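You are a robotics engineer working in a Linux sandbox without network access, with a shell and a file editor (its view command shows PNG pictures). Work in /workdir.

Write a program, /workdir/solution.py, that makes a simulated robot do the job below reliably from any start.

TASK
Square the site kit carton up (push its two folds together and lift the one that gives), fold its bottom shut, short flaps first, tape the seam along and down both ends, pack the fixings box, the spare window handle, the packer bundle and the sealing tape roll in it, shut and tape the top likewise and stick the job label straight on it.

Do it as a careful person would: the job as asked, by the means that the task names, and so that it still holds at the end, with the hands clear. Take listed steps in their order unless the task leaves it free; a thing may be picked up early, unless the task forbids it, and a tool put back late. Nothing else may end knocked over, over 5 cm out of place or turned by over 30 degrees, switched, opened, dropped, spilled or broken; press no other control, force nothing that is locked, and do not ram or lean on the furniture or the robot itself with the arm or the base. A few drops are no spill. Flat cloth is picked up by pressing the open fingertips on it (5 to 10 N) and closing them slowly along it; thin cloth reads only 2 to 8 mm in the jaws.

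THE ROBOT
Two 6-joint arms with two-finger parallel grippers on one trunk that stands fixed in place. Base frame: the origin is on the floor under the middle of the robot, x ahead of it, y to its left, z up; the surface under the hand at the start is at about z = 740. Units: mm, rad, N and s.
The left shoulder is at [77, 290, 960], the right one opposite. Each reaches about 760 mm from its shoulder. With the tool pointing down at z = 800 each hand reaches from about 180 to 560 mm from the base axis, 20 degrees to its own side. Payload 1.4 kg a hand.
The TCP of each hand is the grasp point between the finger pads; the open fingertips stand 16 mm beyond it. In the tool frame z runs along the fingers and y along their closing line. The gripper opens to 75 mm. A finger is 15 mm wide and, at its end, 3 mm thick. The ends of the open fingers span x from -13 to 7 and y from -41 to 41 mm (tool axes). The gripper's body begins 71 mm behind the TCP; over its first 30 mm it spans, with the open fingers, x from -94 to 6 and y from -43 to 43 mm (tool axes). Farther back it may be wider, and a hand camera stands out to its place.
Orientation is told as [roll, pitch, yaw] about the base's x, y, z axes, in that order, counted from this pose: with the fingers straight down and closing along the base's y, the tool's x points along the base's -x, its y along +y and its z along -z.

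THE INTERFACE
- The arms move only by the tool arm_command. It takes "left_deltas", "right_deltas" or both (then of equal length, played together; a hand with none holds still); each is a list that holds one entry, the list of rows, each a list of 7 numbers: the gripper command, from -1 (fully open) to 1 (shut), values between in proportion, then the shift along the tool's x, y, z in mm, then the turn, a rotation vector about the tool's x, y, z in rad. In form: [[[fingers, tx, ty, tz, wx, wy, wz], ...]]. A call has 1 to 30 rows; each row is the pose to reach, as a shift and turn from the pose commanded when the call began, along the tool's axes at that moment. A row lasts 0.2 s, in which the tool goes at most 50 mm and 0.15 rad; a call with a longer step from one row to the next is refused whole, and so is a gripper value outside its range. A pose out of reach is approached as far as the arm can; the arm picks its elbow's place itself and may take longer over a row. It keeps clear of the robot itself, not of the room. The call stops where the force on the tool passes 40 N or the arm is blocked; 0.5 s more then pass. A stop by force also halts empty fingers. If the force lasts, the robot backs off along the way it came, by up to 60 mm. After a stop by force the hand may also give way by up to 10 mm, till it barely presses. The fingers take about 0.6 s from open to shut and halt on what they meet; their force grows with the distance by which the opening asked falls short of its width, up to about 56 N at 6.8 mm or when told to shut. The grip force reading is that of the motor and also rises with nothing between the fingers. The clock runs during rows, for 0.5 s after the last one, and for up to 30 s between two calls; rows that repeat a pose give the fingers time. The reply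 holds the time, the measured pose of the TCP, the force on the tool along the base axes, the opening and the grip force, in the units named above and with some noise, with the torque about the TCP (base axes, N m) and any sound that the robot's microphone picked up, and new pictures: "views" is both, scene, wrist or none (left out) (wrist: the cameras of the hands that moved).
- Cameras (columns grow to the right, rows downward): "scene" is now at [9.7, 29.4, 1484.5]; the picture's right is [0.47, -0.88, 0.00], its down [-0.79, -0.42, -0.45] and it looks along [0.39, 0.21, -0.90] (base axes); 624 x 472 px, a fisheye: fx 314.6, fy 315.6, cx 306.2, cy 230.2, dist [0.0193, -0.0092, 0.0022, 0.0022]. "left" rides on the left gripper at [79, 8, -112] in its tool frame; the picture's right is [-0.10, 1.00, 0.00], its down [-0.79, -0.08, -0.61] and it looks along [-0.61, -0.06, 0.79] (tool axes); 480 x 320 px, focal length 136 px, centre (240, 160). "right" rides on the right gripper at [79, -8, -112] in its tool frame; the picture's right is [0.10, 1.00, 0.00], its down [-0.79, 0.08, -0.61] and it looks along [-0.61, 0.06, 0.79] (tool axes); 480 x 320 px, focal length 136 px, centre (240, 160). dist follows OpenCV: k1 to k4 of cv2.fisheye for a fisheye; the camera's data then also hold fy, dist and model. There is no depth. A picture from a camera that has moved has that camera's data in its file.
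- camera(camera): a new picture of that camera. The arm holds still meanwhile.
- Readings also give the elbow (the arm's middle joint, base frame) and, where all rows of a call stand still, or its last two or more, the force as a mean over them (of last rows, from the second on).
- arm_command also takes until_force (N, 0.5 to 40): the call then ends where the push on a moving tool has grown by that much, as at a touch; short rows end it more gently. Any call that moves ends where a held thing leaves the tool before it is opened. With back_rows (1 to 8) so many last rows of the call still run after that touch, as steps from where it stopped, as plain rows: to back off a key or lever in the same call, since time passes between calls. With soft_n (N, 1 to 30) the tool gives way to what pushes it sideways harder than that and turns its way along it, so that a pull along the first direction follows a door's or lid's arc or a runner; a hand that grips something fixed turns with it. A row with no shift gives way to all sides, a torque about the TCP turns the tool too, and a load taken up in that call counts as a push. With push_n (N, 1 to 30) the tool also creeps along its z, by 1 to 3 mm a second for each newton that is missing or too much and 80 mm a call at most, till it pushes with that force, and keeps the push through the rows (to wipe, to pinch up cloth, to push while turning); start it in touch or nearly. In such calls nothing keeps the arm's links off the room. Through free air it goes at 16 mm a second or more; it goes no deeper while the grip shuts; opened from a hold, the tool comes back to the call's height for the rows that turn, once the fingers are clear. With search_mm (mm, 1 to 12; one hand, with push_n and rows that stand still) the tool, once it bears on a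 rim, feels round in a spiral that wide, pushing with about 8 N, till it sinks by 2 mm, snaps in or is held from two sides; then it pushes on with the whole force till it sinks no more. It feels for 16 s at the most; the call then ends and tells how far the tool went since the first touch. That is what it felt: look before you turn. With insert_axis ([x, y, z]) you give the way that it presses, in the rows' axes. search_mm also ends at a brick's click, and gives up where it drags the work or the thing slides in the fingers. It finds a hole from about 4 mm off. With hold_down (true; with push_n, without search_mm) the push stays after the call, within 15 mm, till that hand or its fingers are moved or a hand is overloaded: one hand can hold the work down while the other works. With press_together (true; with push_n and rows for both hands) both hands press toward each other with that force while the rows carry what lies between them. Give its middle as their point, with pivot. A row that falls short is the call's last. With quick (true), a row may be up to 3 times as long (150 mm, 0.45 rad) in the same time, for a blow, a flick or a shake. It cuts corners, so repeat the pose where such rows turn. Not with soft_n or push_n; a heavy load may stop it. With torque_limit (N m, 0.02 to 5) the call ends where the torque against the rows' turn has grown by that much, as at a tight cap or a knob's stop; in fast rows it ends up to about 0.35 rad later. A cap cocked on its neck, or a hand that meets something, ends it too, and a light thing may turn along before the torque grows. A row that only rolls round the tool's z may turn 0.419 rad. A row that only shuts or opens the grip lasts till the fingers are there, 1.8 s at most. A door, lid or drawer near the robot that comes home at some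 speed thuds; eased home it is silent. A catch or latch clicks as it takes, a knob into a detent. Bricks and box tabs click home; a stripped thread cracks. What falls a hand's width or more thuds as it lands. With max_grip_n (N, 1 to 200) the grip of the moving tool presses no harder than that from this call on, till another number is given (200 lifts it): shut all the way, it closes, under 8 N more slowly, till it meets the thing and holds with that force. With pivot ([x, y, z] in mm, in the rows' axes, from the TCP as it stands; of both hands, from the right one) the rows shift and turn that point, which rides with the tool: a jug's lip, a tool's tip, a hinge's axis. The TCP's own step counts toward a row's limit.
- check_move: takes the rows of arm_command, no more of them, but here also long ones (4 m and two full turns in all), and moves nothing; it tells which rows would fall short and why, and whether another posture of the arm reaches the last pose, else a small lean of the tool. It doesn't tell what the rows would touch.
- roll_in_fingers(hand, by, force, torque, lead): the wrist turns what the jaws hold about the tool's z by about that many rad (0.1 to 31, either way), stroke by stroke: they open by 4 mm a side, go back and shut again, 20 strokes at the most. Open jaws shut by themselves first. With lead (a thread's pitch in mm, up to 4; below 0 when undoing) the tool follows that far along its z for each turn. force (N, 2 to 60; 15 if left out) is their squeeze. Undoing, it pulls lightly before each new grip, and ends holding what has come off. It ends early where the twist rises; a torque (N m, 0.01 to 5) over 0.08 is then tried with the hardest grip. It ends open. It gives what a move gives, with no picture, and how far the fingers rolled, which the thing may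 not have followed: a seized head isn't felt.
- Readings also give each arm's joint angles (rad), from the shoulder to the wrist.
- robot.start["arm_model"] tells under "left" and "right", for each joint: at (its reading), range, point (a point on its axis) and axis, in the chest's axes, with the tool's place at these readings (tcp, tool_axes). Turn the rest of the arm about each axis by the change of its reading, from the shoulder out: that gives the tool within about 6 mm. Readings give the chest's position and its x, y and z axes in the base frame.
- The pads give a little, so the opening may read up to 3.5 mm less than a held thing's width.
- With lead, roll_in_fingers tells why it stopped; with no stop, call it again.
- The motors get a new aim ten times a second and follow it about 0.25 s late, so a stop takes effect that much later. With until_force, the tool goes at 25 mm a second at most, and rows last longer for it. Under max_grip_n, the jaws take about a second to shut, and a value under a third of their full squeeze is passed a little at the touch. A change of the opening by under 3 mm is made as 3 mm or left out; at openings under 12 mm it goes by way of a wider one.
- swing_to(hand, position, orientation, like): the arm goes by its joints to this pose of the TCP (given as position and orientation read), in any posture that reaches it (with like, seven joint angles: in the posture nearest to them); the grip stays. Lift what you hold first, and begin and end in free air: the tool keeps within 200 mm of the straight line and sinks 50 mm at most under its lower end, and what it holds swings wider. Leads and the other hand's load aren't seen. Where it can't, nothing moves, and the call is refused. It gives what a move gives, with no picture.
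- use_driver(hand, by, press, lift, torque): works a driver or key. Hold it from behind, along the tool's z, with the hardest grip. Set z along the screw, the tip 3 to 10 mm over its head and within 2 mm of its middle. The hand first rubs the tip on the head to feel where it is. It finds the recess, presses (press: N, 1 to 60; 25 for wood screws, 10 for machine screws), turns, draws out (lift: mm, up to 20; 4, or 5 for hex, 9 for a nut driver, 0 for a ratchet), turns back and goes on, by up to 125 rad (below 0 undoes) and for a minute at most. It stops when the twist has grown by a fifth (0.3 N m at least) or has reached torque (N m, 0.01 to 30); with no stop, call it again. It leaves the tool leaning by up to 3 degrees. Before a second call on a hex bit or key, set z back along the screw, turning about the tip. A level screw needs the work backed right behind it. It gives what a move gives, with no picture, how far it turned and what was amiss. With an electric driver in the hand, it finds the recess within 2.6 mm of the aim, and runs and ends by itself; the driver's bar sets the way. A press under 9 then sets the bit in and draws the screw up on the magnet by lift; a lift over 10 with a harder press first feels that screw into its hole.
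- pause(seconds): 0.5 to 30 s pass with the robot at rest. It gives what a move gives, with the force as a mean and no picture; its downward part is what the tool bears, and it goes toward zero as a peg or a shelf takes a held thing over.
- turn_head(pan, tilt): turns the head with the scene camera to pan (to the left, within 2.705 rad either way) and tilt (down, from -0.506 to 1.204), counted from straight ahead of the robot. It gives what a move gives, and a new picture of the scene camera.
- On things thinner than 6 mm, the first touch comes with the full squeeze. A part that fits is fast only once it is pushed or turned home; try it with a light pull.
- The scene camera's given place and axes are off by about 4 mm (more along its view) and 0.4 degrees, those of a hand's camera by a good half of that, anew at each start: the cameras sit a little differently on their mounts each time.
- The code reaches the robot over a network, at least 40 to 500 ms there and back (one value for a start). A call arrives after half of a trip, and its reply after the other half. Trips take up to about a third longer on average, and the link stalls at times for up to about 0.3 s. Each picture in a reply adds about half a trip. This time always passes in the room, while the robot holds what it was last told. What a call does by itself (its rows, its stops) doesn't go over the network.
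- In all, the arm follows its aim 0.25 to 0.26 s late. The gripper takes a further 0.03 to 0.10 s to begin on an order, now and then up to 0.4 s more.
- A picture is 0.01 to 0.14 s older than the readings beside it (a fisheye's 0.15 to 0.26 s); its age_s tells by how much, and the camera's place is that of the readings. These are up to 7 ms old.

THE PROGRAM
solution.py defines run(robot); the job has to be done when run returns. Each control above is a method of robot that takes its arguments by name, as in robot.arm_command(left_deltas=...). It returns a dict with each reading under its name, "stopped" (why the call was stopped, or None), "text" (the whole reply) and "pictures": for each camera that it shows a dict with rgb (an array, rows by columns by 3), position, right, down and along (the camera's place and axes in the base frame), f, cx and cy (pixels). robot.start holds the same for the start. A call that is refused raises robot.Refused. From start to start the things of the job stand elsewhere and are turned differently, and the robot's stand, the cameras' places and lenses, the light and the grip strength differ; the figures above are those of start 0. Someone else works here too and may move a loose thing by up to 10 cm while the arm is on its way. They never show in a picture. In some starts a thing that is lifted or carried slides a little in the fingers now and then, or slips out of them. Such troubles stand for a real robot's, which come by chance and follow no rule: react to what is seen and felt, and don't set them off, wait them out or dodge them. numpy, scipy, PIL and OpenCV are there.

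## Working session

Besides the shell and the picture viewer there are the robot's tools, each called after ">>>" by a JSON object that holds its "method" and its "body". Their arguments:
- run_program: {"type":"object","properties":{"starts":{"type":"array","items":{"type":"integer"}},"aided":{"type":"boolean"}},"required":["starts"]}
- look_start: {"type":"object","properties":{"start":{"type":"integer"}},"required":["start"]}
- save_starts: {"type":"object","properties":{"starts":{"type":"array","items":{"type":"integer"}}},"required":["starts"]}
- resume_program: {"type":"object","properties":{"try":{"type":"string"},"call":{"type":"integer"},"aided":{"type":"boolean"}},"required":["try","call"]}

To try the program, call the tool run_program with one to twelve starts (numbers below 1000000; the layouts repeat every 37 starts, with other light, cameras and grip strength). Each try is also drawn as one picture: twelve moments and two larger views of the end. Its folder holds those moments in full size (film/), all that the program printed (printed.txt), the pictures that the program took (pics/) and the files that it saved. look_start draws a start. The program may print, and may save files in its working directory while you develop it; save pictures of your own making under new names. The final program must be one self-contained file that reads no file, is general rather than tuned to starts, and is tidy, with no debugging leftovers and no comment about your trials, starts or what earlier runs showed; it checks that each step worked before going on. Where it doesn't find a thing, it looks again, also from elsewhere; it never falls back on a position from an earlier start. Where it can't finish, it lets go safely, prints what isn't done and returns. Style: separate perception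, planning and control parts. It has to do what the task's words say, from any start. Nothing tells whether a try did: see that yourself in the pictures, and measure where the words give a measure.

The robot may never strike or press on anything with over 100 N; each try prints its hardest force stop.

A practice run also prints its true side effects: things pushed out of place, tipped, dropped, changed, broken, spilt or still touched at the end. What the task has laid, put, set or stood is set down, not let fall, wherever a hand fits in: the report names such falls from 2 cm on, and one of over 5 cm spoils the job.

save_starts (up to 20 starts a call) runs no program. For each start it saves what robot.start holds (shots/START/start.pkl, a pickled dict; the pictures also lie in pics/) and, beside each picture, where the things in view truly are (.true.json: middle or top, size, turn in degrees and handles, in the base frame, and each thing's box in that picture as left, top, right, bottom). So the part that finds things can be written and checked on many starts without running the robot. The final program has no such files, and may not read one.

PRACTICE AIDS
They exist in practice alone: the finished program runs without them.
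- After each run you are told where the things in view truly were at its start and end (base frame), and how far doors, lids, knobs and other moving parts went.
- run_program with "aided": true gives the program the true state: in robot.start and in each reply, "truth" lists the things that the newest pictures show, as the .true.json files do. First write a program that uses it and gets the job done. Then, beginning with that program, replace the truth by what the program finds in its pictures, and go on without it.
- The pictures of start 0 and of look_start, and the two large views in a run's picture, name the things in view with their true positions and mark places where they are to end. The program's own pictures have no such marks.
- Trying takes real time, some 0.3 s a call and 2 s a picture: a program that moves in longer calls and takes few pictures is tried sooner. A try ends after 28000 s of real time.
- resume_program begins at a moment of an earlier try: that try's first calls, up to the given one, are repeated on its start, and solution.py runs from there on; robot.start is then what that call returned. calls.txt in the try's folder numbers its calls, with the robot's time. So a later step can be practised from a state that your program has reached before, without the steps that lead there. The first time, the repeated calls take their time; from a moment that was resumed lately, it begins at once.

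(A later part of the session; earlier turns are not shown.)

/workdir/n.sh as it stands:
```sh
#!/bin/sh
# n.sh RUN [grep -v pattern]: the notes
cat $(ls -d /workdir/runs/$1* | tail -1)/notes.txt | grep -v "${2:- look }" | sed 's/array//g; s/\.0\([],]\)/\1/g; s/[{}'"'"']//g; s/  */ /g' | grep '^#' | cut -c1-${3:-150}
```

```bash
cd /workdir; cat prog/50_plan.py
```

```text
# --------------------------------------------------------------------------------------
# Planning: free ways, places and grasps
# --------------------------------------------------------------------------------------

def boxes_of(things):
    return [box for thing in things for box in thing.boxes()]


def bench_top(leeway=0.0):
    return [block(BASE, (190, -1200, TABLE - 200), (1200, 1200, TABLE - leeway))]


def clearance(hand, q, on_tool, boxes, other_arm=None):
    balls = arm_balls(hand, q, on_tool)
    gaps = [gap_to_boxes(balls, boxes), gap_to_body(hand, balls)]
    if other_arm is not None:
        gaps.append(gap_between_balls(balls, other_arm))
    return min(gaps)


def route(hand, start, goal, on_tool, boxes, other_arm, margin=30.0):
    """Joint angles to pass through on a free way from start to goal, or None."""
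    def room(q):
        return clearance(hand, q, on_tool, boxes, other_arm)

    ends = [(q, room(q) - 3) for q in (start, goal)]

    def free(a, b):
        count = int(np.abs(b - a).max() / 0.05) + 2
        for t in sorted(np.linspace(0, 1, count), key=lambda t: abs(t - 0.5)):
            q = a + (b - a) * t
            if room(q) < min(margin, *(gap + 40 * np.abs(q - end).max() for end, gap in ends)):
                return False
        return True

    def drawn_back(q, up, back):
        p, R = forward(hand, q)
        return np.clip(inverse(hand, Pose(p + up * UP - back * R[:, 2], R)), *(LIMITS + (0.05, -0.05)).T)

    if free(start, goal):
        return [goal]
    trees = [[[end]] for end in (start, goal)]
    for tree, end in zip(trees, (start, goal)):
        for up, back in ((50, 0), (0, 50), (120, 0), (60, 80), (200, 40)):
            if free(end, drawn_back(end, up, back)):
                tree.append([end, drawn_back(end, up, back)])
    for out, home in itertools.product(*trees):
        if free(out[-1], home[-1]):
            return out[1:] + home[::-1]
    chance = np.random.default_rng(0)
    for n in range(500):
        grown, other = trees[n % 2], trees[1 - n % 2]
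        q = start + (goal - start) * chance.random() + chance.normal(size=6) * (0.25 + n / 800)
        way = min(grown, key=lambda way: np.linalg.norm(way[-1] - q))
        if joint_margin(q) > 0.05 and free(way[-1], q):
            grown.append(way + [q])
            for back in sorted(other, key=lambda way: np.linalg.norm(way[-1] - q))[:3]:
                if free(q, back[-1]):
                    out, home = (grown[-1], back) if n % 2 == 0 else (back, grown[-1])
                    return out[1:] + home[::-1]
    return None


def viewpoints(hand):
    """Poses above the bench, in postures like those of the work, for calibrating a hand."""
    s = SIDE[hand]
    return [Pose(np.array([x, y * s, z]), about_z(yaw * s) @ about_y(-pitch) @ about_x(-lean * s)
                 @ TOOL_DOWN @ about_z(roll * s))
            for x, y, z, yaw, pitch, lean, roll in ((370, 330, 930, -70, 0, 0, 0),
                                                    (330, 150, 940, -10, -10, 0, 0),
                                                    (420, 60, 930, 10, 10, 45, -15),
                                                    (500, 130, 920, -20, 40, 0, -80),
                                                    (470, 200, 920, -10, 35, 0, 85))]


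SHUT_HAND = hand_balls(0.0)


def merit(paths, boxes=(), on_tool=SHUT_HAND, room=25.0):
    """1 or more if the hands can follow their paths with ease, 0 or less if they can't."""
    postures, ease = [], math.inf
    for hand, path in paths.items():
        for aim in path:
            postures.append((hand, inverse(hand, aim.pose)))
            ease = min(ease, joint_margin(postures[-1][1]) / 0.15)
            if ease <= 0:
                return ease
    return min(ease, *(clearance(hand, q, on_tool, boxes) / room for hand, q in postures))


def choose(options, merits, enough=1.0):
    """The first option whose merits are all enough, else the one whose worst merit is best."""
    best = Choice(0.0, None)
    for option in options:
        worst = math.inf
        for value in merits(option):
            worst = min(worst, value)
            if worst <= best.merit:
                break
        if worst > best.merit:
            best = Choice(worst, option)
        if best.merit >= enough:
            break
    return best


def first_good(choices, enough):
    return choose(choices, lambda choice: [choice.merit], enough).option or Choice(0.0, None)


def arms_apart(left, right):
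    return min(gap_between_balls(*(arm_balls(hand, inverse(hand, aim.pose), SHUT_HAND)
                                   for hand, aim in zip(SIDE, aims))) for aims in zip(left, right))


def joined(*parts):
    return {hand: [aim for paths in parts for aim in paths.get(hand, ())] for hand in SIDE}


def carried(thing, grasp):
    """The balls of a thing as they ride on a tool that holds it."""
    return carried_by(seen_from(grasp, BASE), thing.moved(Spot(0, 0, 0)).balls() - (0, 0, TABLE, 0))


def squaring_paths(flat):
    def aim(hand, angle):
        return opening_up(hand, flat.frame, FLAT_FOLDS[hand] - 15 * SIDE[hand] * X * (angle == 0), angle)
    return both(aim, (0, 30, 60, 100, 120, 143))


def hold_path(hand, hold):
    return ([swinging(hand, hold, share) for share in (0.7, 0, 0.5, 1)]
            + [beside(hand, hold), beside(hand, hold, True)])


def fit_hold(hold, boxes):
    """The hold with the pitch that suits each hand best."""
    def merits(hand):
        return lambda pitch: [merit({hand: hold_path(hand, hold._replace(pitches={hand: pitch}))},
                                    boxes, room=15)]

    pitches = {}
    for hand in SIDE:
        tried = (45, 30, 60, 15, 75) if hold.sweep else (65, 50, 80, 35, 95, 20, 110)
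        pitches[hand] = choose(tried, merits(hand))
        if pitches[hand].option is None:
            return Choice(0.0, None)
    return Choice(min(choice.merit for choice in pitches.values()),
                  hold._replace(pitches={hand: choice.option for hand, choice in pitches.items()}))


def fit_flap_hold(carton, spot, boxes):
    def merits(hold):
        aims = [by_the_flap(hold, share) for share in (0, 1, 0.2, 0.35, 0.5, 0.7)]
        yield 2 * merit({"left": aims + [by_the_flap(hold, 0, 55), by_the_flap(hold, 1, 60)]}, boxes)

    ways = [(1, slant) for slant in (0, 8, 16, 24, 30)] if carton.kind is LYING else [(1, 0), (-1, 0)]
    return choose((FlapHold(carton, spot, side, turn, slant) for side, slant in ways
                   for turn in (30, 15, 42, 0, 52)), merits)


def short_flap_paths(carton):
    return both(lambda hand, angle: on_short_flap(hand, carton, angle, gap=20 * (angle == 0)), (0, 70, OVERBEND[carton.kind]))


def long_flap_paths(carton):
    return joined(both(lambda hand, angle: on_long_flap(hand, carton, angle, gap=25 * (angle < 30)), (20, 50, 90)),
                  {"left": [astride_seam(carton, 70), astride_seam(carton), beside_seam(carton)]})


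def taping_paths(carton):
    end, top = TO_END + ROLLER_RADIUS, CARD + ROLLER_RADIUS
    return {"right": [with_roller(carton, (x, 0, z), slope) for x, z, slope in (
        (end + 25, top + 15, 85), (end + 25, top - 60, 88), (78, top, 84), (0, top, 60),
        (-55, top, 43), (-end - 20, top, 43), (-end, top - 60, 43), (-end, top - 60, 62))]}


def label_paths(pinch, feeder):
    frame = label_frame(feeder)
    return {pinch.hand: [pinching(pinch, frame, *LABEL_PEEL[0], back=50)]
            + [pinching(pinch, frame, *way) for way in LABEL_PEEL[::3]]}


def laying_paths(pinch, carton):
    target, other = compose(rim(carton), pinch.place), OTHER[pinch.hand]
    return {pinch.hand: [pinching(pinch, target, *LABEL_LAY[0]), pinching(pinch, target, *LABEL_LAY[-1]),
                         pinching(pinch, target, *LABEL_LAY[-1], back=55)],
            other: [on_label(other, carton, target, x, 40) for x in (48, -48)]}


Transfer = namedtuple("Transfer", "hand thing grasp target")
Drag = namedtuple("Drag", "presses thing spot")
Shift = namedtuple("Shift", "hold landed")
ACROSS, ASLANT = Spot(410, -20, -90), Spot(400, -20, -60)  # for the first flaps, and on the way there
ALONG = Spot(435, -40, -19)  # for the other flaps and for the tape
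OVER_FLAPS = TABLE + TO_SHUT_FACE + TO_FLAP_EDGES + 20


def grip_paths(hand, frame, grasp, height):
    pose = compose(frame, grasp)
    return {hand: [Aim(pose), Aim(above(pose, height))]}


def packing_merits(carton):
    for kind in CONTENTS:
        hand, walls = hand_balls(GRIPS[kind].width + 6), open_walls(carton)
        yield choose(itertools.product(grasps(kind), berths(carton, kind)), lambda way: [
            merit(grip_paths("left", way[1], way[0], OVER_FLAPS - way[1].p[2]), walls, hand, 7)]).merit


def finger_room(thing):
    grip = GRIPS[thing.kind]
    middle, half = np.array([grip.xs[0], grip.y, 0.0]), np.array([30, grip.width / 2 + 24, 1])
    return block(thing.frame, middle - half, middle + half)


def alike(thing):
    """The thing, turned in each way that it looks the same."""
    step = {ROUND: 20, EITHER_END: 180}.get(thing.kind.yaws, 360)
    return [thing.moved(thing.spot._replace(yaw=thing.spot.yaw + turn)) for turn in range(0, 360, step)]


class Planner:
    """Chooses places, holds and grasps among the things as they were last seen."""

    def __init__(self, bench, things):
        self.bench, self.things = bench, things
        self.front, self.left = bench.spot.x - BENCH_DEPTH / 2, bench.spot.y + BENCH_WIDTH / 2

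    def obstacles(self, *but):
        return boxes_of(thing for name, thing in self.things.items() if name not in but)

    def around(self, *but):
        return self.obstacles(*but) + bench_top(8)

    def grid(self, xs, ys, yaws, first):
        spots = [Spot(*spot) for spot in itertools.product(xs, ys, yaws)]
        return sorted(spots, key=lambda spot: apart(spot, first) + 2 * abs(spot.yaw - first.yaw))

    def standing_room(self, thing, room=30.0, inside=95.0):
        """Merit of a place: well within the bench's edge and clear of the other things."""
        own = thing.boxes()
        gaps = [gap_on_bench(a, b) for a in own for b in self.obstacles(thing.kind.name)
                if apart(a.centre, b.centre) < math.hypot(*a.half[:2]) + math.hypot(*b.half[:2]) + 2 * room]
        if thing.kind in CONTENTS:
            footing = 1 - overhang(self.bench, np.vstack([corners(box) for box in own])).max() / 10
        else:
            footing = ramp(-overhang(self.bench, np.mean([box.centre for box in own], axis=0)), 40, inside)
        return min(footing, min(gaps, default=2 * room) / room)

    def transfer(self, thing, targets, options, walls=None, hands=tuple(SIDE)):
        """How to take a thing, with one of some grasps, to one of some frames."""
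        around = self.around(thing.kind.name)
        there = walls + self.around(thing.kind.name, "carton") if walls else around
        best, narrow = Choice(0.0, None), hand_balls(GRIPS[thing.kind].width + 6)
        for grasp, hand in itertools.product(options, hands):
            wide = hand_balls(jaws_for(thing.kind, grasp) - 2)
            pick = choose(alike(thing), lambda turned: [
                merit(grip_paths(hand, turned.frame, grasp, HOVER), around, wide, 8)])
            if pick.merit > best.merit:
                place = choose(targets, lambda target: [merit(grip_paths(
                    hand, target, grasp, OVER_FLAPS - target.p[2] if walls else 45), there, narrow, 7)])
                if min(pick.merit, place.merit) > best.merit:
                    best = Choice(min(pick.merit, place.merit),
                                  Transfer(hand, pick.option, grasp, place.option))
            if best.merit >= 0.85:
                break
        return best

    def parking(self, thing, spots, suits=lambda parked: True, count=60):
        """A transfer to one of the first few spots that are free and that suit."""
        def free(parked):
            return (self.standing_room(parked, 14) >= 1 and all(
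                gap_on_bench(finger_room(a), box) > 0 for other in others
                for a, b in ((parked, other), (other, parked)) if a.kind in GRIPS for box in b.boxes()))

        others = [other for other in self.things.values() if other.kind is not thing.kind]
        frames = (parked.frame for parked in map(thing.moved, spots) if free(parked) and suits(parked))
        return self.transfer(thing, list(itertools.islice(frames, count)), grasps(thing.kind, True))

    def facing_left_arm(self, xs, ys, turn=0.0):
        return [Spot(x, y, bearing((x, y, 0) - shoulder("left")) / 2 + turn) for y in ys for x in xs]

    def store(self, thing):
        """Spots to the left of where the carton is worked on, from the bench's corner outwards."""
        spots = self.facing_left_arm(range(int(self.front) + 30, 590, 14), range(min(int(self.left) - 16, 400), 150, -7))
        return sorted((spot for spot in spots if not self.in_the_way(thing.moved(spot), 6)),
                      key=lambda spot: 0.6 * spot.x - spot.y)

    def in_the_way(self, thing, margin=0.0):
        nearest = min(solid.points[:, 1].min() for solid in thing.solids())
        return nearest < np.clip(self.left - 190, 130, 215) + margin

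    def askew(self, thing):
        """How far the handle is turned from the only way round that it can be packed."""
        wanted, = self.facing_left_arm(thing.spot[:1], thing.spot[1:2])
        return wrap(thing.spot.yaw - wanted.yaw) if thing.kind is HANDLE else 0.0

    def clearing(self):
        """The next transfer or drag that makes room for the work, or None if there is none."""
        def away(thing):
            return apart(thing.spot, shoulder("left"))

        def ways():
            for thing in strays:
                yield self.parking(thing, self.store(thing), count=120)
            for thing in (thing for thing in strays if away(thing) > 500 or abs(self.askew(thing)) > 85):
                spots = self.facing_left_arm(range(int(self.front) + 30, 480, 20), range(140, -41, -20),
                                             np.clip(self.askew(thing), -70, 70))
                yield self.parking(thing, spots, count=150)
                for aside in (40, 20, 0, -20, 60, -40) if away(thing) > 450 else ():
                    yield self.drag(thing, Spot(thing.spot.x - 110, thing.spot.y + aside, thing.spot.yaw))

        items = [self.things[kind.name] for kind in CONTENTS]
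        strays = [thing for thing in items
                  if self.in_the_way(thing) or away(thing) > 570 or abs(self.askew(thing)) > 65]
        return first_good(ways(), 0.5).option

    def into_carton(self, thing):
        carton = self.things["carton"]
        return self.transfer(thing, berths(carton, thing.kind), grasps(thing.kind), open_walls(carton), ("left",))

    def packing(self, kind):
        """The transfer of a thing into the carton, or else to where it can be taken better."""
        thing = self.things[kind.name]
        best = self.into_carton(thing)
        if best.merit < 0.35:
            spots = self.facing_left_arm(range(int(self.front) + 30, 500, 30),
                                         range(min(int(self.left) - 25, 400), 120, -30))
            nearer = self.parking(thing, spots, lambda parked: self.into_carton(parked).merit > best.merit + 0.2, 4)
            best = nearer if nearer.option else best
        return best.option_or("no way is found to pack the " + kind.name)

    def to_hand(self, gun):
        return merit(grip_paths("right", gun.frame, TAPING_GRASP, HOVER), self.around(GUN.name), hand_balls(47), 10)

    def gun_to_hand(self):
        """A transfer that lays the gun so that it can be taken for taping."""
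        spots = [Spot(x, y, bearing((x, y, 0) - shoulder("right")) + turn)
                 for x in range(int(self.front) + 50, 520, 25) for y in range(-700, -359, 25)
                 for turn in (75, 90, 105)]
        spots.sort(key=lambda spot: apart(spot, self.things[GUN.name].spot) + spot.y)
        return self.parking(self.things[GUN.name], spots, lambda gun: self.to_hand(gun) >= 1.3, 25)

    def gun_home(self, home):
        """A transfer to the gun's own place, or as little short of it as the arm's reach demands."""
        gun, out = self.things[GUN.name], bearing(pose_of(home).p - shoulder("right"))
        turn = np.clip(wrap(out - home.yaw), -1, 1)
        spots = [Spot(*(pose_of(home).p - short * heading(out))[:2], home.yaw + 0.6 * short * turn)
                 for short in (0, 10, 20)]
        return self.transfer(gun, [pose_of(spot) for spot in spots], grasps(GUN, True), hands=("right",))

    def spot_for(self, thing, merits, spots):
        """Where the thing is now if that will do, else the first of the spots that suits well,
        even if the thing lands a little off it."""
        def robust(spot):
            yield from merits(thing.moved(spot))
            for off in ((7, 7, 3), (7, -7, -3), (-7, 0, 0)):
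                yield from (value / 0.6 for value in merits(thing.moved(Spot(*np.add(spot, off)))))

        here = choose([thing], merits).merit
        if here >= 0.6:
            return thing.spot
        best = choose(spots, robust)
        if best.merit < 0.3:
            best = choose(spots, lambda spot: merits(thing.moved(spot)))
        if here > 0 and (best.merit < 1.6 * here or near(best.option, thing.spot, 14, 5)):
            return thing.spot
        return best.option_or("no place suits the " + thing.kind.name)

    def carton_spots(self, yaws, first):
        xs = range(max(360, int(self.front) + 60), 520, 15)[:7]
        return self.grid(xs, range(-160, 161, 20), yaws, first)

    def squaring_spot(self, lying):
        """Where the carton can be squared, if it isn't yet, and then stood up."""
        def merits(there):
            if not is_square(there):
                ends = np.array([point(there.frame, *FLAT_FOLDS[hand] - 25 * SIDE[hand] * X) for hand in SIDE])
                yield -overhang(self.bench, ends).max() / 10
                yield merit(squaring_paths(there), boxes, room=15)
                yield self.standing_room(there._replace(angles=(125.0,)), 10)
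            yield fit_flap_hold(there._replace(angles=(90.0,)), ASLANT, boxes).merit * (1 + 2 * is_square(there))
            if there is not lying:
                yield self.drag(lying, there.spot).merit

        boxes = self.obstacles("carton")
        xs = [x for x in range(360, 520, 20) if x >= self.front + 55][:6]
        yaws = [lying.spot.yaw + wrap(yaw - lying.spot.yaw) for yaw in (-70, -80, -90, -100)]
        return self.spot_for(lying, merits, self.grid(xs, range(-200, 1, 25), yaws, lying.spot))

    def drag(self, thing, spot):
        """Which hands press where, and how pitched, to slide a thing to a spot."""
        def path(press):
            return [pressing_on(press, way[k], up) for k, up in ((0, 40), (0, 0), (2, 0), (4, 0), (4, 40))]

        def pressing(places):
            found = [choose((Press(hand, place, pitch, roll * SIDE[hand]) for pitch in (10, 22, 34, 45, 55, 62)
                             for roll in (1, -1)), lambda press: [merit({hand: path(press)}, boxes, room=12)])
                     for hand, place in places.items()]
            worst = min(choice.merit for choice in found)
            if worst > 0 and len(found) == 2:
                worst = min(worst, arms_apart(*(path(choice.option) for choice in found)) / 20)
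            return Choice(worst, Drag([choice.option for choice in found], thing, spot))

        boxes = self.obstacles(thing.kind.name)
        way = [between(thing.spot, spot, share) for share in np.linspace(0, 1, 5)]
        free = min(self.standing_room(thing.moved(step), 10) for step in way[1:])
        if free < min(self.standing_room(thing, 10), 0.5) - 0.1:
            return Choice(0.0, None)
        return first_good(map(pressing, press_places(thing, spot)), 1.0)

    def shift(self, hold_to, landings, merits=lambda landed: ()):
        """The best of some ways for the carton to land, with the hold that takes it there."""
        def all_merits(landed):
            yield self.standing_room(landed)
            yield fit_hold(hold_to(landed.spot), boxes).merit
            yield from merits(landed)

        boxes = self.around("carton")
        best = choose(landings, all_merits)
        return best._replace(option=best.option and Shift(
            fit_hold(hold_to(best.option.spot), boxes).option, best.option))

    def stand_up(self, lying):
        """Stands the carton where its first flaps can be folded, or else on the way there."""
        def landing(wanted, merits):
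            def all_merits(landed):
                yield from merits(landed)
                yield self.by_flap(lying, landed).merit

            spots = self.carton_spots((wanted.yaw, wanted.yaw + 10), wanted)[:120]
            return choose((Thing(UPSIDE_DOWN, spot, OPEN) for spot in spots), all_merits)

        ways = (ACROSS, self.short_flap_merits), (ASLANT, lambda landed: [self.standing_room(landed)])
        best = first_good(itertools.starmap(landing, ways), 0.8)
        return self.by_flap(lying, best.option_or("no place is found to stand the carton"))

    def by_flap(self, carton, landed):
        best = fit_flap_hold(carton, landed.spot, self.obstacles("carton"))
        return best._replace(option=best.option and Shift(best.option, landed))

    def carry(self, carton, spot):
        """The first of one or two shifts that take the standing carton to a spot."""
        def straight(start):
            return self.shift(functools.partial(carrying, start, by_ends=False), [start.moved(spot)])

        if carton.kind is UPSIDE_DOWN and max(carton.angles[2:]) < 15:
            best = self.by_flap(carton, carton.moved(spot))
            if best.merit >= 0.5:
                return best
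        best = straight(carton)
        halfway = between(carton.spot, spot, 0.5)
        by_ends = carton.spot.yaw < -50 and carton.kind is not ON_END
        if best.merit < 0.5:
            stops = self.carton_spots((-38, -46, -54) if by_ends else (halfway.yaw,), halfway)[:120]
            best = max(best, self.shift(functools.partial(carrying, carton, by_ends=by_ends),
                                        map(carton.moved, stops), lambda stop: [straight(stop).merit]),
                       key=lambda choice: choice.merit)
        return best

    def short_flap_merits(self, carton):
        yield self.standing_room(carton, inside=68.0)
        yield merit(short_flap_paths(carton), self.around("carton"))

    def crease(self, carton, side):
        def merits(crease):
            ways = (0, 55), (0, 0), (CREASED, 0), (CREASE_REST, 55)
            yield merit({crease.hand: [creasing(crease, carton, *way) for way in ways]}, self.around("carton"))

        hands = ("right", "left")[::side]
        return choose((Crease(hand, side, turn) for turn in (20, 35, 50) for hand in hands), merits)

    def folding_spot(self, carton):
        def merits(there):
            yield from self.short_flap_merits(there)
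            if there is not carton and carton.kind is UPSIDE_DOWN:
                yield self.by_flap(carton, there).merit

        if carton.kind is UPRIGHT:
            return self.spot_for(carton, merits, self.carton_spots((-14, -19, -24), ALONG))
        return self.spot_for(carton, merits, self.carton_spots((-80, -90, -98), ACROSS))

    def taping_spot(self, carton):
        gun = np.vstack([carried(Thing(GUN, carton.spot), TAPING_GRASP), hand_balls(GRIPS[GUN].width)])

        def merits(carton):
            yield self.standing_room(carton, inside=80.0)
            yield merit(long_flap_paths(carton), self.around("carton"))
            yield from (self.crease(carton, side).merit for side in uncreased(carton))
            yield merit(taping_paths(carton), self.around("carton", GUN.name), gun, 18)

        return self.spot_for(carton, merits, self.carton_spots((-14, -19, -24, -30), ALONG))

    def packing_spot(self, carton):
        def merits(carton):
            yield self.standing_room(carton, 40, 62.0)
            yield from packing_merits(carton)

        return self.spot_for(carton, merits, self.carton_spots((-20,), carton.spot))

    def tipping_spot(self, carton, tipping):
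        def merits(there):
            yield self.standing_room(there)
            yield fit_hold(tipping(there, there.spot), self.around("carton")).merit

        return self.spot_for(carton, merits, self.carton_spots((-12, 0), carton.spot))

    def tip_on_end(self, carton):
        def onward(on_end):
            yield fit_hold(tipping_upright(on_end, on_end.spot), self.around("carton")).merit

        spot = self.tipping_spot(carton, tipping_on_end)
        if spot != carton.spot:
            return self.carry(carton, spot)
        spots = self.carton_spots((-12, 0), Spot(420, carton.spot.y / 2, -12))[:90]
        return self.shift(functools.partial(tipping_on_end, carton), (Thing(ON_END, spot) for spot in spots), onward)

    def tip_upright(self, carton):
        spots = self.carton_spots((-20, -10, 0), Spot(400, carton.spot.y, -20))[:90]
        best = self.shift(functools.partial(tipping_upright, carton), (Thing(UPRIGHT, spot, OPEN) for spot in spots))
        return best if best.merit > 0.25 else self.carry(carton, self.tipping_spot(carton, tipping_upright))

    def labelling(self, carton):
        feeder, fixed = self.things[FEEDER.name], self.around("carton")
        around = boxes_of([carton, self.things[LEAFLET.name]]) + bench_top(8)

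        def merits(pinch):
            yield merit(laying_paths(pinch, carton), fixed, room=15)
            yield merit(label_paths(pinch, feeder), around, hand_balls(30), 15)

        return choose((Pinch(hand, turn, roll, place)
                       for turn in (0, -15, 15, -30, 30, -45, 45, -60, 60) for hand in SIDE
                       for roll in (1, -1) for place in LABEL_PLACES), merits)

    def labelling_spot(self, carton):
        def merits(carton):
            yield self.standing_room(carton, 15)
            yield self.labelling(carton).merit

        return self.spot_for(carton, merits, self.carton_spots((-25, 0), carton.spot)[::3])
```

```bash
cd /workdir; cat prog/65_skills.py; cat prog/60_control.py
```

```text
class Skills:
    """The motions that touch things. Each begins with the hands at its first aims, in free air."""

    def __init__(self, arms):
        self.arms = arms

    def miss(self, paths):
        """How far the worse hand is from the end of its path."""
        return max(np.linalg.norm(self.arms.reached(hand, path[-1]) - path[-1].point)
                   for hand, path in paths.items())

    def follow(self, paths, step=6.0, stay=0):
        self.arms.move(step, 0.06, stay, **paths)
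        note('follow',{h:(self.arms.reached(h,p[-1])-p[-1].point).round().tolist() for h,p in paths.items()})
        return self.miss(paths)

    def holds(self, hand):
        return self.arms.asked[hand] == 0 and self.arms.opening(hand) > 9

    def grip(self, hand, thing, grasp):
        arms, grip, pose = self.arms, GRIPS[thing.kind], compose(thing.frame, grasp)
        for height in (50, 43, 36, 22, 10):
            arms.settle(hand, Aim(above(pose, height)), 1, 0.0, step=8)
        arms.settle(hand, Aim(pose), 2)
        arms.fingers(grip.force, **{hand: 0.0})
        note('grip',thing.kind.name,arms.opening(hand),arms.pose(hand).p-pose.p)
        expect(self.holds(hand) and arms.opening(hand) < grip.width + 12 + 10 * lean_of(grasp),
               f"the {thing.kind.name} is not in the jaws")
        middle = seen_from(grasp, Pose(np.array([15.0 * (thing.kind is GUN), 0, 15]), np.eye(3))).p
        arms.load[hand] = Load(grip.weight, middle, carried(thing, grasp))

    def lift(self, hand, height):
        pose = self.arms.pose(hand)
        self.arms.move(6.0, stay=1, **{hand: [Aim(raised(pose, 15))]})
        self.arms.move(12.0, stay=1, **{hand: [Aim(above(pose, height))]})

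    def slide(self, hand, thing, grasp, spot):
        """Moves a gripped thing along the bench, which bears half of its weight."""
        arms = self.arms
        arms.load[hand] = arms.load[hand]._replace(weight=arms.load[hand].weight / 2)
        path = [Aim(compose(pose_of(between(thing.spot, spot, share)), grasp)) for share in np.linspace(0, 1, 9)]
        self.follow({hand: path}, 8, 1)
        arms.settle(hand, path[-1], 3, 4.0, UP)
        arms.load[hand] = NOTHING
        arms.trim[hand] = np.zeros(3)
        arms.move(4.0, stay=1, **{hand: [Aim(arms.pose(hand))]})
        arms.fingers(**{hand: jaws_for(thing.kind, grasp)})
        arms.move(10.0, **{hand: [Aim(above(arms.pose(hand), HOVER))]})

    def lower(self, hand, pose, height):
        """Lowers a held thing to a pose and hands its weight over. Gives how far it stays above."""
        arms, load = self.arms, self.arms.load[hand]
        arms.settle(hand, Aim(above(pose, height)), 3)
        arms.trim[hand][2] = 0.0
        arms.settle(hand, Aim(raised(pose, 12)), 2, step=10, against=UP)
        arms.load[hand] = load._replace(weight=0.0)
        for down in (1, 3, 6):
            over = arms.settle(hand, Aim(pose, -down * UP), 1, step=4)[2] - pose.p[2]
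            if over < 3:
                break
        arms.load[hand] = load
        return over

    def set_down(self, hand, pose, height, aside=(0, 0, 0)):
        """From a height above the pose, and a step aside each time that something is in the way."""
        arms = self.arms
        for n, leeway in enumerate((14, 14, 44)):
            place = Pose(pose.p + n * np.array(aside), pose.R)
            if self.lower(hand, place, height) < leeway:
                break
            note('caught',arms.pose(hand).p-pose.p)
        else:
            arms.move(10.0, **{hand: [Aim(above(place, height))]})
            raise Trouble(f"what the {hand} hand holds does not go down")
        note('set',arms.opening(hand),arms.pose(hand).p-pose.p)
        arms.fingers(**{hand: arms.opening(hand) + (8 if height > HOVER else 18)})
        arms.load[hand] = NOTHING
        arms.move(10.0, **{hand: [Aim(above(place, height))]})

    def drag(self, drag):
        def paths(spots, up=0.0, down=0.0):
            return {press.hand: [pressing_on(press, spot, up, down) for spot in spots] for press in drag.presses}

        start, down = drag.thing.spot, 7.0 if is_flat(drag.thing) else 4.0
        self.follow(paths([start], 6))
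        self.follow(paths([start], 0, down), stay=1)
        self.follow(paths([between(start, drag.spot, share) for share in np.linspace(0, 1, 9)], 0, down), 8)
        for _ in range(2):
            for hand, (aim,) in paths([drag.spot]).items():
                self.arms.trim[hand] += np.clip(aim.point - self.arms.reached(hand, aim), -15, 15) * (1, 1, 0)
            self.follow(paths([drag.spot], 0, down), stay=1)
        self.arms.trim = {hand: np.zeros(3) for hand in SIDE}
        self.follow(paths([drag.spot], 0, down))
        self.follow(paths([drag.spot], 40), 10)

    def push_folds_together(self, frame):
        """Gives the places, in the flat carton's frame, where the fingertips meet its folds."""
        def tips():
            return {hand: seen_from(frame, Pose(self.arms.tip(hand), frame.R)).p for hand in SIDE}

        def at(places, out, push, down):
            return {hand: [at_fold(hand, frame, places[hand] - SIDE[hand] * out * X, push, down)] for hand in SIDE}

        self.follow(at({hand: fold + 2 * UP for hand, fold in FLAT_FOLDS.items()}, 18, 0, 3), 8)
        self.follow(at({hand: FLAT_FOLDS[hand] + tip * UP for hand, tip in tips().items()}, -10, 3, 3), 4)
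        met = tips()
        note('folds',met)
        expect(abs(met["right"][0] - met["left"][0] - LENGTH - WIDTH - 8) < 22, "the fingertips miss the folds")
        self.follow({hand: [opening_up(hand, frame, met[hand], 0)] for hand in SIDE}, 5)
        return tips()

    def open_up(self, lying):
        """Lifts the fold that gives, and takes it past square because the card springs back.
        Till its new creases give way the carton rises like a plank, and is pushed harder."""
        def through(first, last, harder=0.0):
            self.follow(both(lambda hand, angle: opening_up(hand, frame, starts[hand], angle, harder),
                             np.linspace(first, last, 2 + int(abs(last - first) / 5))), stay=2 * (last < 70))

        def flat():
            note('span',np.linalg.norm(self.arms.tip("right") - self.arms.tip("left")))
            return np.linalg.norm(self.arms.tip("right") - self.arms.tip("left")) > LENGTH + WIDTH - 22

        frame, angle = lying.frame, lying.angles[0]
        starts = FLAT_FOLDS
        if is_flat(lying):
            starts = self.push_folds_together(frame)
            through(0, 60)
            angle = 60
            for harder in (3, 7, 11, 15, 19):
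                if not flat():
                    break
                through(68, 68, harder)
            if flat():
                through(60, 0)
                raise Trouble("the carton stays flat")
        through(angle, 100)
        through(100, 143)
        self.arms.wait(8)
        back = [opening_up("right", frame, starts["right"], angle) for angle in (130, 110, 100)]
        self.follow({"right": back[:2] + [Aim(raised(back[2].pose, 55))]}, 10)

    def pinch_flap(self, hand, before, at):
        for aim in (before, at):
            self.arms.settle(hand, Aim(aim.pose), 3)
        self.arms.fingers(25.0, **{hand: 0.0})
        note('pinch',self.arms.opening(hand))
        expect(1 < self.arms.opening(hand) < 15, "the flap is not in the jaws")

    def crease(self, crease, carton, start):
        def path(angles, down):
            return {crease.hand: [creasing(crease, carton, angle, 0, down) for angle in angles]}

        self.pinch_flap(crease.hand, creasing(crease, carton, start, 50), creasing(crease, carton, start))
        self.follow(path([start], 6), 4, 1)
        self.follow(path(np.linspace(start, CREASED, 9), 6), 4, 5)
        self.follow(path(np.linspace(CREASED, CREASE_REST, 5), 4), 5)
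        self.follow(path([CREASE_REST], 0), 5)
        self.arms.fingers(**{crease.hand: 40.0})
        self.follow({crease.hand: [creasing(crease, carton, CREASE_REST, 60)]}, 8)

    def move_by_the_flap(self, hold):
        self.pinch_flap("left", by_the_flap(hold, 0, 50), by_the_flap(hold, 0))
        self.follow({"left": [by_the_flap(hold, share, 0, CARTON_WEIGHT * min(1, 5 * share, 10 - 10 * share))
                              for share in np.linspace(0, 1, 21)]}, 8, 2)
        self.arms.fingers(left=40.0)
        self.follow({"left": [by_the_flap(hold, 1, 60)]}, 8)

    def shift(self, hold):
        """Takes the carton between the fingertips and sets it down where the hold ends."""
        def spread():
            return np.linalg.norm(self.arms.tip("left") - self.arms.tip("right")) - 2 * hold.half

        self.follow(both(lambda hand, force: swinging(hand, hold, 0, force), (0, SQUEEZE)), 5, 1)
        for first, last in ((0, 0.3), (0.3, 0.7), (0.7, 1)):
            note('spread',spread())
            expect(abs(spread()) < 25, "the carton is not between the fingertips")
            self.follow(both(lambda hand, share: swinging(hand, hold, share, SQUEEZE),
                             np.linspace(first, last, 7)), 8, 2 * (last > 0.5))
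        self.follow({hand: [swinging(hand, hold, 1), beside(hand, hold, True)] for hand in SIDE})

    def bend_flaps(self, on_flap, carton, angles, seconds):
        """Takes a pair of flaps through some angles, each hand pushing as hard as its flap needs,
        and keeps them so while the creases set. Tells whether they went all the way."""
        def lag(hand, angle):
            aim, off = on_flap(hand, carton, angle), on_flap(hand, carton, angle, gap=1.0)
            return (aim.point - self.arms.reached(hand, aim)) @ (aim.point - off.point)

        pushes, back = dict.fromkeys(SIDE, 2.5), []
        for angle in angles:
            for _ in range(6):
                self.follow({hand: [on_flap(hand, carton, angle, pushes[hand])] for hand in SIDE}, 4, 1)
                note('bend',angle,np.array(list(pushes.values())),np.array([lag(h,angle) for h in SIDE]))
                for hand in SIDE:
                    pushes[hand] = np.clip(pushes[hand] + np.clip(lag(hand, angle) / 7, -1.5, 1.5), 1.5, 10)
                if max(lag(hand, angle) for hand in SIDE) < 5:
                    break
            back.insert(0, angle - 10)
            astray = self.miss(both(lambda hand, angle: on_flap(hand, carton, angle), [angle])) > 24
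            if astray:
                break
        else:
            self.arms.wait(seconds)
        self.follow(both(lambda hand, angle: on_flap(hand, carton, angle, gap=18),
                         [angle for angle in back if angle > 0.25 * back[0]] or [0]), 8)
        return not astray

    def hold_shut(self, carton, hold):
        self.follow({"left": [hold(carton, 20, 4), hold(carton, 0, 18)]}, stay=1)
        return self.arms.reached("left", hold(carton))[2] - hold(carton).point[2]

    def peel_label(self, pinch, frame):
        for back in (35, 0):
            self.arms.settle(pinch.hand, pinching(pinch, frame, *LABEL_PEEL[0], back=back), 3)
        self.arms.fingers(**{pinch.hand: 0.0})
        self.follow({pinch.hand: [pinching(pinch, frame, *way) for way in LABEL_PEEL]}, 4)

    def press_label(self, hand, carton, label, x):
        """From above and in one spot, because wiping would drag the carton."""
        self.follow({hand: [on_label(hand, carton, label, x, 22)]}, 10, 1)
        self.follow({hand: [on_label(hand, carton, label, x, 0, 6)]}, stay=2)

    def let_label_go(self, pinch, target):
        self.arms.fingers(**{pinch.hand: 8.0})
        self.follow({pinch.hand: [pinching(pinch, target, *LABEL_LAY[-1], back=55)]}, 3)


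class Taping:
    """Runs the gun's roller over a carton. Where its faces are is felt with the gun itself."""

    END, TOP = TO_END + ROLLER_RADIUS, CARD + ROLLER_RADIUS  # where the roller's middle runs
    PRESS = 7.0

    def __init__(self, arms, carton):
        self.arms, self.carton = arms, carton
        self.error = np.zeros(3)

    def aim(self, x, y, z, slope, force=NO_FORCE):
        return with_roller(self.carton, self.error + (x, y, self.TOP + z), slope, force)

    def go(self, x, z, slope, force=NO_FORCE, y=0.0, tries=1):
        aim = self.aim(x, y, z, slope, force)
        here = self.arms.settle("right", aim, tries, 2.0 if tries > 1 else 0.0)
        miss = (here - aim.point) @ rim(self.carton).R
        note('tape',np.array([x,y,z,slope]),force,'miss',rim(self.carton).R.T@(here-aim.point),'F',rim(self.carton).R.T@self.arms.felt('right',here),self.arms.reply.get('heard') or '')
        return miss

    def feel(self, x, z, slope, way, y=0.0, gap=20.0):
        """Finds the face that the roller should meet at a place, coming along a way."""
        start, R = np.array([x, y, z]) - gap * way, rim(self.carton).R
        self.go(start[0], start[2], slope, y=start[1], tries=3)
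        met = self.arms.feel("right", self.aim(*start, slope), R @ way, gap + 25)
        error = (met - self.aim(x, y, z, slope).point) @ R @ way
        note('felt',way,error)
        self.error += error * way

    def lean(self, x, z, slope, way, forces):
        for force in forces:
            self.go(x, z, slope, force * way)

    def find_carton(self):
        side = -TO_SIDE - ROLLER[2]
        self.feel(80, -40, 85, Y, side, 25)
        self.error -= 2 * Y
        self.go(80, -40, 85, y=side - 20)
        self.go(80, 30, 85, y=side - 20)
        self.feel(85, 0, 85, -UP)
        self.go(85, 15, 85)
        self.go(self.END + 25, 15, 85)
        self.feel(self.END, -60, 88, -X, gap=25)

    def up_the_far_end(self):
        for press in (self.PRESS, self.PRESS + 2):
            self.arms.heard = ""
            self.lean(self.END, -60, 88, -X, (2, 4.5, press))
            for z in (-50, -40, -32, -25, -20):
                self.go(self.END, z, 88, -press * X)
            self.lean(self.END, -20, 88, -X, (3, 0))
            if "rip" in self.arms.heard:
                break
            self.go(self.END + 12, -60, 88, tries=2)
        else:
            raise Trouble("the tape does not take hold")

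    def over_the_far_edge(self):
        """The roller has to bear close to the edge, and starts again farther in if it runs off."""
        def bears(x, press):
            ahead, _, up = self.go(x, 0, 85, press * np.array([-0.06, 0, -1]))
            return x + ahead < self.END - 13 and up > -8

        self.go(self.END + 4, 4, 86)
        for x in self.END - np.array([22, 27, 33]):
            self.go(x, 4, 85, tries=4)
            if all(bears(x, press) for press in (2, 4, 5.5, self.PRESS)):
                return self.along_the_seam((36, 50))
            self.arms.trim["right"] = np.zeros(3)
            self.go(self.END + 6, 0, 85)
            self.go(self.END + 6, 14, 85)
        raise Trouble("the roller runs off the carton's edge")

    def along_the_seam(self, distances=(70, 95, 120, 145, 170, 195, 212, 223, 229)):
        for distance in distances:
            self.go(self.END - distance, 0, seam_slope(self.END - distance), -self.PRESS * UP)

    def down_the_near_end(self):
        x, slope = self.END - 229, seam_slope(-self.END)
        self.error[2] += self.arms.reached("right", self.aim(x, 0, 0, slope))[2] - self.aim(x, 0, 0, slope).point[2]
        self.lean(x, 0, slope, -UP, (3, 0))
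        self.go(-self.END - 11, 2, slope)
        self.feel(-self.END, -20, slope, X)
        self.lean(-self.END, -21, slope, X, (1.5, 3, 5, self.PRESS))
        for z in (-30, -40, -50, -60):
            self.go(-self.END, z, slope, self.PRESS * X)

    def cut(self):
        """Tilts the blade into the tape."""
        self.arms.heard = ""
        for slope in range(48, 74, 5):
            self.go(-self.END, -60, slope, 5 * X)
            if "snap" in self.arms.heard:
                break
        self.lean(-self.END, -60, slope, X, (2, 0))
        self.go(-self.END - 30, -50, 50)
        self.go(-self.END - 30, -50, 50, y=-70)
        return "snap" in self.arms.heard


# --------------------------------------------------------------------------------------
# Control
# --------------------------------------------------------------------------------------

Load = namedtuple("Load", "weight centre balls")  # what a hand carries, in its tool's axes
NOTHING = Load(0.0, np.zeros(3), np.zeros((0, 4)))
Shortfall = namedtuple("Shortfall", "row why mm rad")


def expect(holds, complaint):
    if not holds:
        raise Trouble(complaint)


def paced(start, goal, step, turn):
    """Rows that take the hands from some poses to others, in steps and turns no longer than these."""
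    count = math.ceil(max(max(np.linalg.norm(goal[hand].p - start[hand].p) / step,
                              np.linalg.norm(turn_between(start[hand].R, goal[hand].R)) / turn, 1)
                          for hand in goal))
    return [{hand: blend(start[hand], goal[hand], n / count) for hand in goal} for n in range(1, count + 1)]


def shortfalls(reply):
    found = {hand: re.search(r"row (\d+): ([^;]*); short by ([\d.]+) mm and ([\d.]+) rad", str(reply[key]))
             for hand in SIDE for key in reply if f"{hand} hand out of reach" in key}
    return {hand: Shortfall(int(match[1]), match[2], float(match[3]), float(match[4]))
            for hand, match in found.items() if match}


def stopped_at(start, goal, short):
    """Where a hand is left on its way from one row to the next."""
    whole = np.linalg.norm(goal.p - start.p) + 200 * np.linalg.norm(turn_between(start.R, goal.R))
    return blend(goal, start, min(1.0, (short.mm + 200 * short.rad) / max(whole, 1.0)))


class Arms:
    """Moves the hands to true poses, making up for their errors and for their softness."""

    def __init__(self, robot):
        self.robot = robot
        self.reply = robot.start
        self.calibration = {hand: Calibration.of(np.zeros(15)) for hand in SIDE}
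        self.told = {hand: self.read(hand) for hand in SIDE}
        self.asked = {hand: min(self.opening(hand), WIDE_OPEN) for hand in SIDE}
        self.load = dict.fromkeys(SIDE, NOTHING)
        self.trim = {hand: np.zeros(3) for hand in SIDE}
        self.unsure = set(SIDE)  # hands whose commanded pose is not known exactly
        self.heard = ""

    def read(self, hand):
        turn = Rotation.from_euler("xyz", self.reply[hand + "_orientation"]).as_matrix()
        return Pose(np.array(self.reply[hand + "_position"], float), turn @ TOOL_DOWN)

    def opening(self, hand):
        return float(self.reply[hand + "_opening"])

    def joints(self, hand):
        return inverse(hand, self.read(hand))

    def pose(self, hand):
        return self.calibration[hand].tool(hand, self.joints(hand))

    def tip(self, hand):
        return point(self.pose(hand), *FINGERTIP)

    def on_tool(self, hand):
        return np.vstack([self.load[hand].balls, hand_balls(max(self.opening(hand), 0.0))])

    def balls(self, hand):
        return arm_balls(hand, inverse(hand, self.pose(hand)), self.on_tool(hand))

    def sag(self, hand, pose):
        weight, centre, _ = self.load[hand]
        return give(hand, inverse(hand, pose), point(pose, *centre)) @ (weight * UP)

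    def felt(self, hand, at):
        """The force that the tool puts on something at a point, from how its joints give way."""
        pose = self.pose(hand)
        bent = inverse(hand, self.told[hand]) - self.joints(hand) - self.sag(hand, pose)
        return np.linalg.lstsq(give(hand, inverse(hand, pose), at) / FRICTION[:, None],
                               bent / FRICTION, rcond=None)[0]

    def order(self, hand, aim):
        """The pose to command for an aim. If it lay too far off, the arm would count as blocked."""
        q = self.calibration[hand].readings(hand, Pose(aim.pose.p + self.trim[hand], aim.pose.R))
        bend = give(hand, inverse(hand, aim.pose), aim.point) @ aim.force
        lag = np.linalg.norm(forward(hand, q + bend).p - forward(hand, q).p)
        bend *= min(1.0, (45 + 4.2 * np.linalg.norm(aim.force)) / max(lag, 1.0))
        return forward(hand, within_limits(q + self.sag(hand, aim.pose) + bend))

    def row(self, hand, pose):
        p, R = self.told[hand]
        return [1 - 2 * self.asked[hand] / WIDE_OPEN, *(R.T @ (pose.p - p)).tolist(),
                *turn_between(R, pose.R).tolist()]

    def play(self, rows, **options):
        """A row that falls short ends its call. If that is by little, the rest are played on."""
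        while rows:
            rows = [dict(self.told), *paced(self.told, rows[0], 48.0, 0.145), *rows[1:]]
            self.reply = self.robot.arm_command(**options, **{
                hand + "_deltas": [[self.row(hand, row[hand]) for row in rows[1:31]]] for hand in rows[1]})
            self.heard += " " + str(self.reply.get("heard") or "")
            if self.reply["stopped"]:
                self.told, self.unsure = {hand: self.read(hand) for hand in SIDE}, set(SIDE)
                raise Trouble(self.reply["stopped"])
            shorts = shortfalls(self.reply)
            last = min((short.row for short in shorts.values()), default=len(rows[1:31]))
            self.told.update(rows[last])
            for hand, short in shorts.items():
                note('short',hand,short)
                self.told[hand] = stopped_at(rows[last - 1][hand], rows[last][hand], short)
                self.unsure.add(hand)
            for hand, short in shorts.items():
                expect(short.mm < 20 and short.rad < 0.1, f"the {hand} hand falls short ({short.why})")
            rows = rows[last + 1:]

    def move(self, step=20.0, turn=0.1, stay=0, **paths):
        """Takes each hand through its list of aims, in straight lines and in step with the other."""
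        last, rows = self.told, []
        for k in range(max(len(path) for path in paths.values())):
            goal = {hand: self.order(hand, path[min(k, len(path) - 1)]) for hand, path in paths.items()}
            rows += [{hand: reachable(hand, pose) for hand, pose in row.items()}
                     for row in paced(last, goal, step, turn)]
            last = goal
        self.play(rows + rows[-1:] * stay)

    def reached(self, hand, aim):
        """Where the point of the tool is that the aim is about."""
        return point(self.pose(hand), *aim.pose.R.T @ (aim.point - aim.pose.p))

    def settle(self, hand, aim, tries=4, tolerance=1.5, against=None, step=6.0):
        """Goes to an aim and trims out what friction leaves, but not along the way it pushes."""
        against = unit(aim.force) if aim.force.any() else against
        for _ in range(tries):
            self.move(step, 0.05, 1, **{hand: [aim]})
            miss = aim.point - self.reached(hand, aim)
            if against is not None:
                miss -= (miss @ against) * against
            if np.linalg.norm(miss) < tolerance:
                break
            self.trim[hand] = np.clip(self.trim[hand] + np.clip(0.6 * miss, -6, 6), -25, 25)
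        return self.reached(hand, aim)

    def feel(self, hand, aim, way, far, step=4.0):
        """Steps from an aim along a way until the tool no longer follows; gives where that is."""
        last, slow = None, 0
        for distance in np.arange(8, far + 16, step):
            here = self.settle(hand, aim.shifted(distance * way), 1, 0.0, way)
            slow = slow + 1 if last is not None and (here - last) @ way < 0.3 * step else 0
            if slow == 2:
                return here
            last = here
        raise Trouble(f"the {hand} hand feels nothing where it should")

    def wait(self, seconds):
        self.reply = self.robot.pause(seconds=seconds)

    def relax(self):
        """Stops pushing."""
        for hand in SIDE:
            self.trim[hand] = np.zeros(3)
        self.move(8.0, **{hand: [Aim(self.pose(hand))] for hand in SIDE})

    def back_off(self, hand):
        """Draws a hand back along its fingers and a little up, as far as it can go."""
        p, R = self.pose(hand)
        with contextlib.suppress(Trouble):
            self.move(8.0, **{hand: [Aim(Pose(p + up * UP - back * R[:, 2], R)) for up, back in ((15, 5), (20, 45))]})

    def fingers(self, force=200.0, **openings):
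        if any(abs(self.asked[hand] - opening) > 1 for hand, opening in openings.items()):
            self.asked.update(openings)
            self.play([{hand: self.told[hand] for hand in openings}] * 7, max_grip_n=force)

    def travel(self, hand, goal, boxes):
        """Goes by the joints to a pose, keeping clear of the boxes and of the other arm."""
        self.trim[hand] = np.zeros(3)
        if hand in self.unsure:
            with contextlib.suppress(self.robot.Refused):
                self.swing(hand, self.pose(hand))
        here = within_limits(inverse(hand, self.pose(hand)))
        way = route(hand, here, within_limits(inverse(hand, goal)), self.on_tool(hand), boxes,
                    self.balls(OTHER[hand]))
        if way is None:
            raise Trouble(f"the {hand} hand finds no free way")
        path = []
        for q in way:
            count = int(np.abs(q - here).max() / 0.11) + 2
            shares = [*np.linspace(0, 1, count + 1)[1:-1], 1 - 0.4 / count, 1]
            path += [Aim(forward(hand, here + (q - here) * share)) for share in shares]
            here = q
        self.move(25.0 if self.load[hand].weight else 45.0, 0.14, 1, **{hand: path})

    def swing(self, hand, goal):
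        """Lets the robot find the way, which also makes the commanded pose known exactly."""
        pose = self.order(hand, Aim(goal))
        self.reply = self.robot.swing_to(
            hand=hand, position=pose.p.tolist(), like=np.insert(inverse(hand, pose), 2, 0.0).tolist(),
            orientation=Rotation.from_matrix(pose.R @ TOOL_DOWN).as_euler("xyz").tolist())
        self.told[hand] = pose
        self.unsure.discard(hand)

    def at_rest(self, hand):
        return np.linalg.norm(self.pose(hand).p - resting(hand).p) < 40

    def rest(self, boxes, hands=tuple(SIDE)):
        for hand in hands:
            if not self.at_rest(hand):
                self.travel(hand, resting(hand), boxes)


class Eyes:
    """Takes pictures, with the cameras' places set right."""

    AHEAD = -0.12

    def __init__(self, robot, arms):
        self.robot, self.arms = robot, arms
        self.tints, self.pan, self.head_error, self.bench = {}, None, BASE, None

    def take(self, name):
        data = self.robot.camera(camera=name)["pictures"][name]
        camera = Camera.of(data)
        balls = np.vstack([self.arms.balls(hand) for hand in SIDE])
        given = camera.pose
        if name in SIDE:
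            camera.pose = compose(compose(self.arms.pose(name), seen_from(self.arms.read(name), given)),
                                  self.arms.calibration[name].mount)
        away = np.linalg.norm(balls[:, :3] - camera.pose.p, axis=1) > balls[:, 3] + 60
        picture = Picture(data["rgb"], camera, balls[away], self.tints.get(name), self.bench)
        self.tints[name] = picture.tint
        return picture, given

    def wrist(self, hand):
        return self.take(hand)[0]

    def sighting(self, hand):
        picture, given = self.take(hand)
        return picture, self.arms.joints(hand), seen_from(self.arms.read(hand), given)

    def head(self, pan=AHEAD):
        if pan != self.pan:
            self.robot.turn_head(pan=pan, tilt=1.05)
            self.pan = pan
        picture, given = self.take("scene")
        picture.camera = picture.camera.at(compose(given, self.head_error))
        return picture

    def find_bench(self):
        """Finds the bench, and by it the head camera's error."""
        self.head_error, self.bench = BASE, None
        for pan in (self.AHEAD, -0.5, 0.3):
            picture = self.head(pan)
            given = picture.camera.pose
            bench, fit = fit_bench(picture)
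            if fits(fit):
                self.head_error, self.bench = seen_from(given, picture.camera.pose), bench
                return bench
        raise Trouble("the bench is not seen")
```

```bash
cd /workdir; ./n.sh 080_start230 | awk -F'[# ]' '$2>=290 && $2<=364' | cut -c1-150; cat tmp/h3.py; cat tmp/g1.py
```

```text
#290 find carton 0 [ 350.9 -168.2 -18.1] [88. 88. 52.2 51.7] 1.00 0.99 192 0
#290 find tape gun 0 [ 503.2 -680. 34.1] [] 1.00 0.68 102 0
#290 find tape gun 130 [ 503.5 -680.2 33.8] [] 0.73936766 0.69 102 0
#293 confirm tape gun right [-6.9 1.2 2.5] 0.56 104
#300 grip tape gun 21.70 [ 6.2 -6.9 14. ]
#301 follow right: [26, -17, 16]
#309 find carton 0 [ 350.6 -168.1 -18.2] [88. 88. 52. 51.1] 1.00 0.99 192 0
#309 find tape gun 0 [ 440.3 -688.2 24.6] [] 1.00 0.69 108 0
#312 confirm tape gun right [-2.3 -1.7 -1. ] 0.45 93
#313 confirm tape gun [ 2.7 0.3 -1.6] [] 0.49 69
#313 scores 0.606632 0.62769985
#321 grip tape gun 21.70 [0.8 0.5 4.8]
#322 follow right: [14, -5, 7]
#330 find carton 0 [ 350.4 -168. -18.2] [88. 88. 51.7 50.7] 1.00 0.99 193 0
#330 find tape gun 0 [ 399.1 -706.4 27.5] [] 1.00 0.67 97 0
#330 find tape gun 130 [ 400. -706.3 27.7] [] 0.728574 0.67 98 0
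#332 confirm tape gun right [-5.7 -2.3 -0.6] 0.53 89
#340 grip tape gun 21.70 [-0.9 1.6 4.6]
#341 follow right: [5, -8, 6]
#347 TROUBLE the tape gun cant be laid to hand
#350 find carton 0 [ 350.3 -168. -18.1] [88. 88. 51.5 50.5] 1.00 0.99 193 0
#351 taped 0.14 0.00 [88. 88. 51.5 50.5]
#352 find carton 0 [ 350.2 -167.9 -18.2] [88. 88. 51.3 50.2] 1.00 0.99 193 0
#352 find tape gun 0 [ 398.9 -709.5 27.2] [] 1.00 0.67 97 0
#352 find tape gun 130 [ 399.3 -709. 27.4] [] 0.7260901 0.67 97 0
#354 confirm tape gun right [-6.6 -1.3 0.6] 0.62 91
#362 grip tape gun 21.70 [-1.1 0.2 3.8]
#363 follow right: [4, -10, 6]
exec(open('/workdir/tmp/h2.py').read())
_s=open('/workdir/prog/90_dev.py').read(); exec(_s[:_s.index('class Spy')])
def note(*a): pass
say=print
def RUN(r): return sorted(glob.glob('/workdir/runs/%s*'%r))[-1]
class Lazy(dict):
    def __missing__(s,k): return cv2.imdecode(s['png'],1) if k=='rgb' else None
def PICS(r):
    import os
    if not os.path.exists(RUN(r)+'/pics.bin'): return LOG(r)['pics']
    o=[]; f=open(RUN(r)+'/pics.bin','rb')
    while f.peek(1): o.append(Lazy(pickle.load(f)))
    return o
def P3(e):
    p=Picture(e['rgb'],fancy(e['camera']),e['balls'],e['tint'],fancy(e['bench'])); return p
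def TT(e): return {t['name'].replace('site kit carton ',''):t for t in e['truth'] or []}
def CK(r,k): return fancy(pickle.load(open(RUN(r)+'/ck_%d.pkl'%k,'rb')))
exec(open('/workdir/tmp/h4.py').read())
for n in range(37):
    L=LAY[n]; T=dict(L['things']); P=Planner(L['bench'],T); g=T[GUN.name]
    h=point(g.frame,-62,-16.5,0); d=apart(h,shoulder('right'))
    rel=wrap(g.spot.yaw-bearing(h-shoulder('right')))
    for k in CONTENTS: T.pop(k.name)
    T['carton']=Thing(UPSIDE_DOWN,ALONG,(88,88,53,53))
    th=P.to_hand(g)
    if th>0.5: print(n,np.round(g.spot),'d %.0f rel %.0f'%(d,rel),'to hand %.1f'%th); continue
    m,tr=P.gun_to_hand()
    R=tr.grasp.R
    print(n,np.round(g.spot),'d %.0f rel %.0f'%(d,rel),'merit %.2f tilt %.0f lean %.0f'%(m,math.degrees(math.acos(-R[2,2])),math.degrees(math.asin(R[2,1]))),'->',np.round(spot_of(tr.target)))
```

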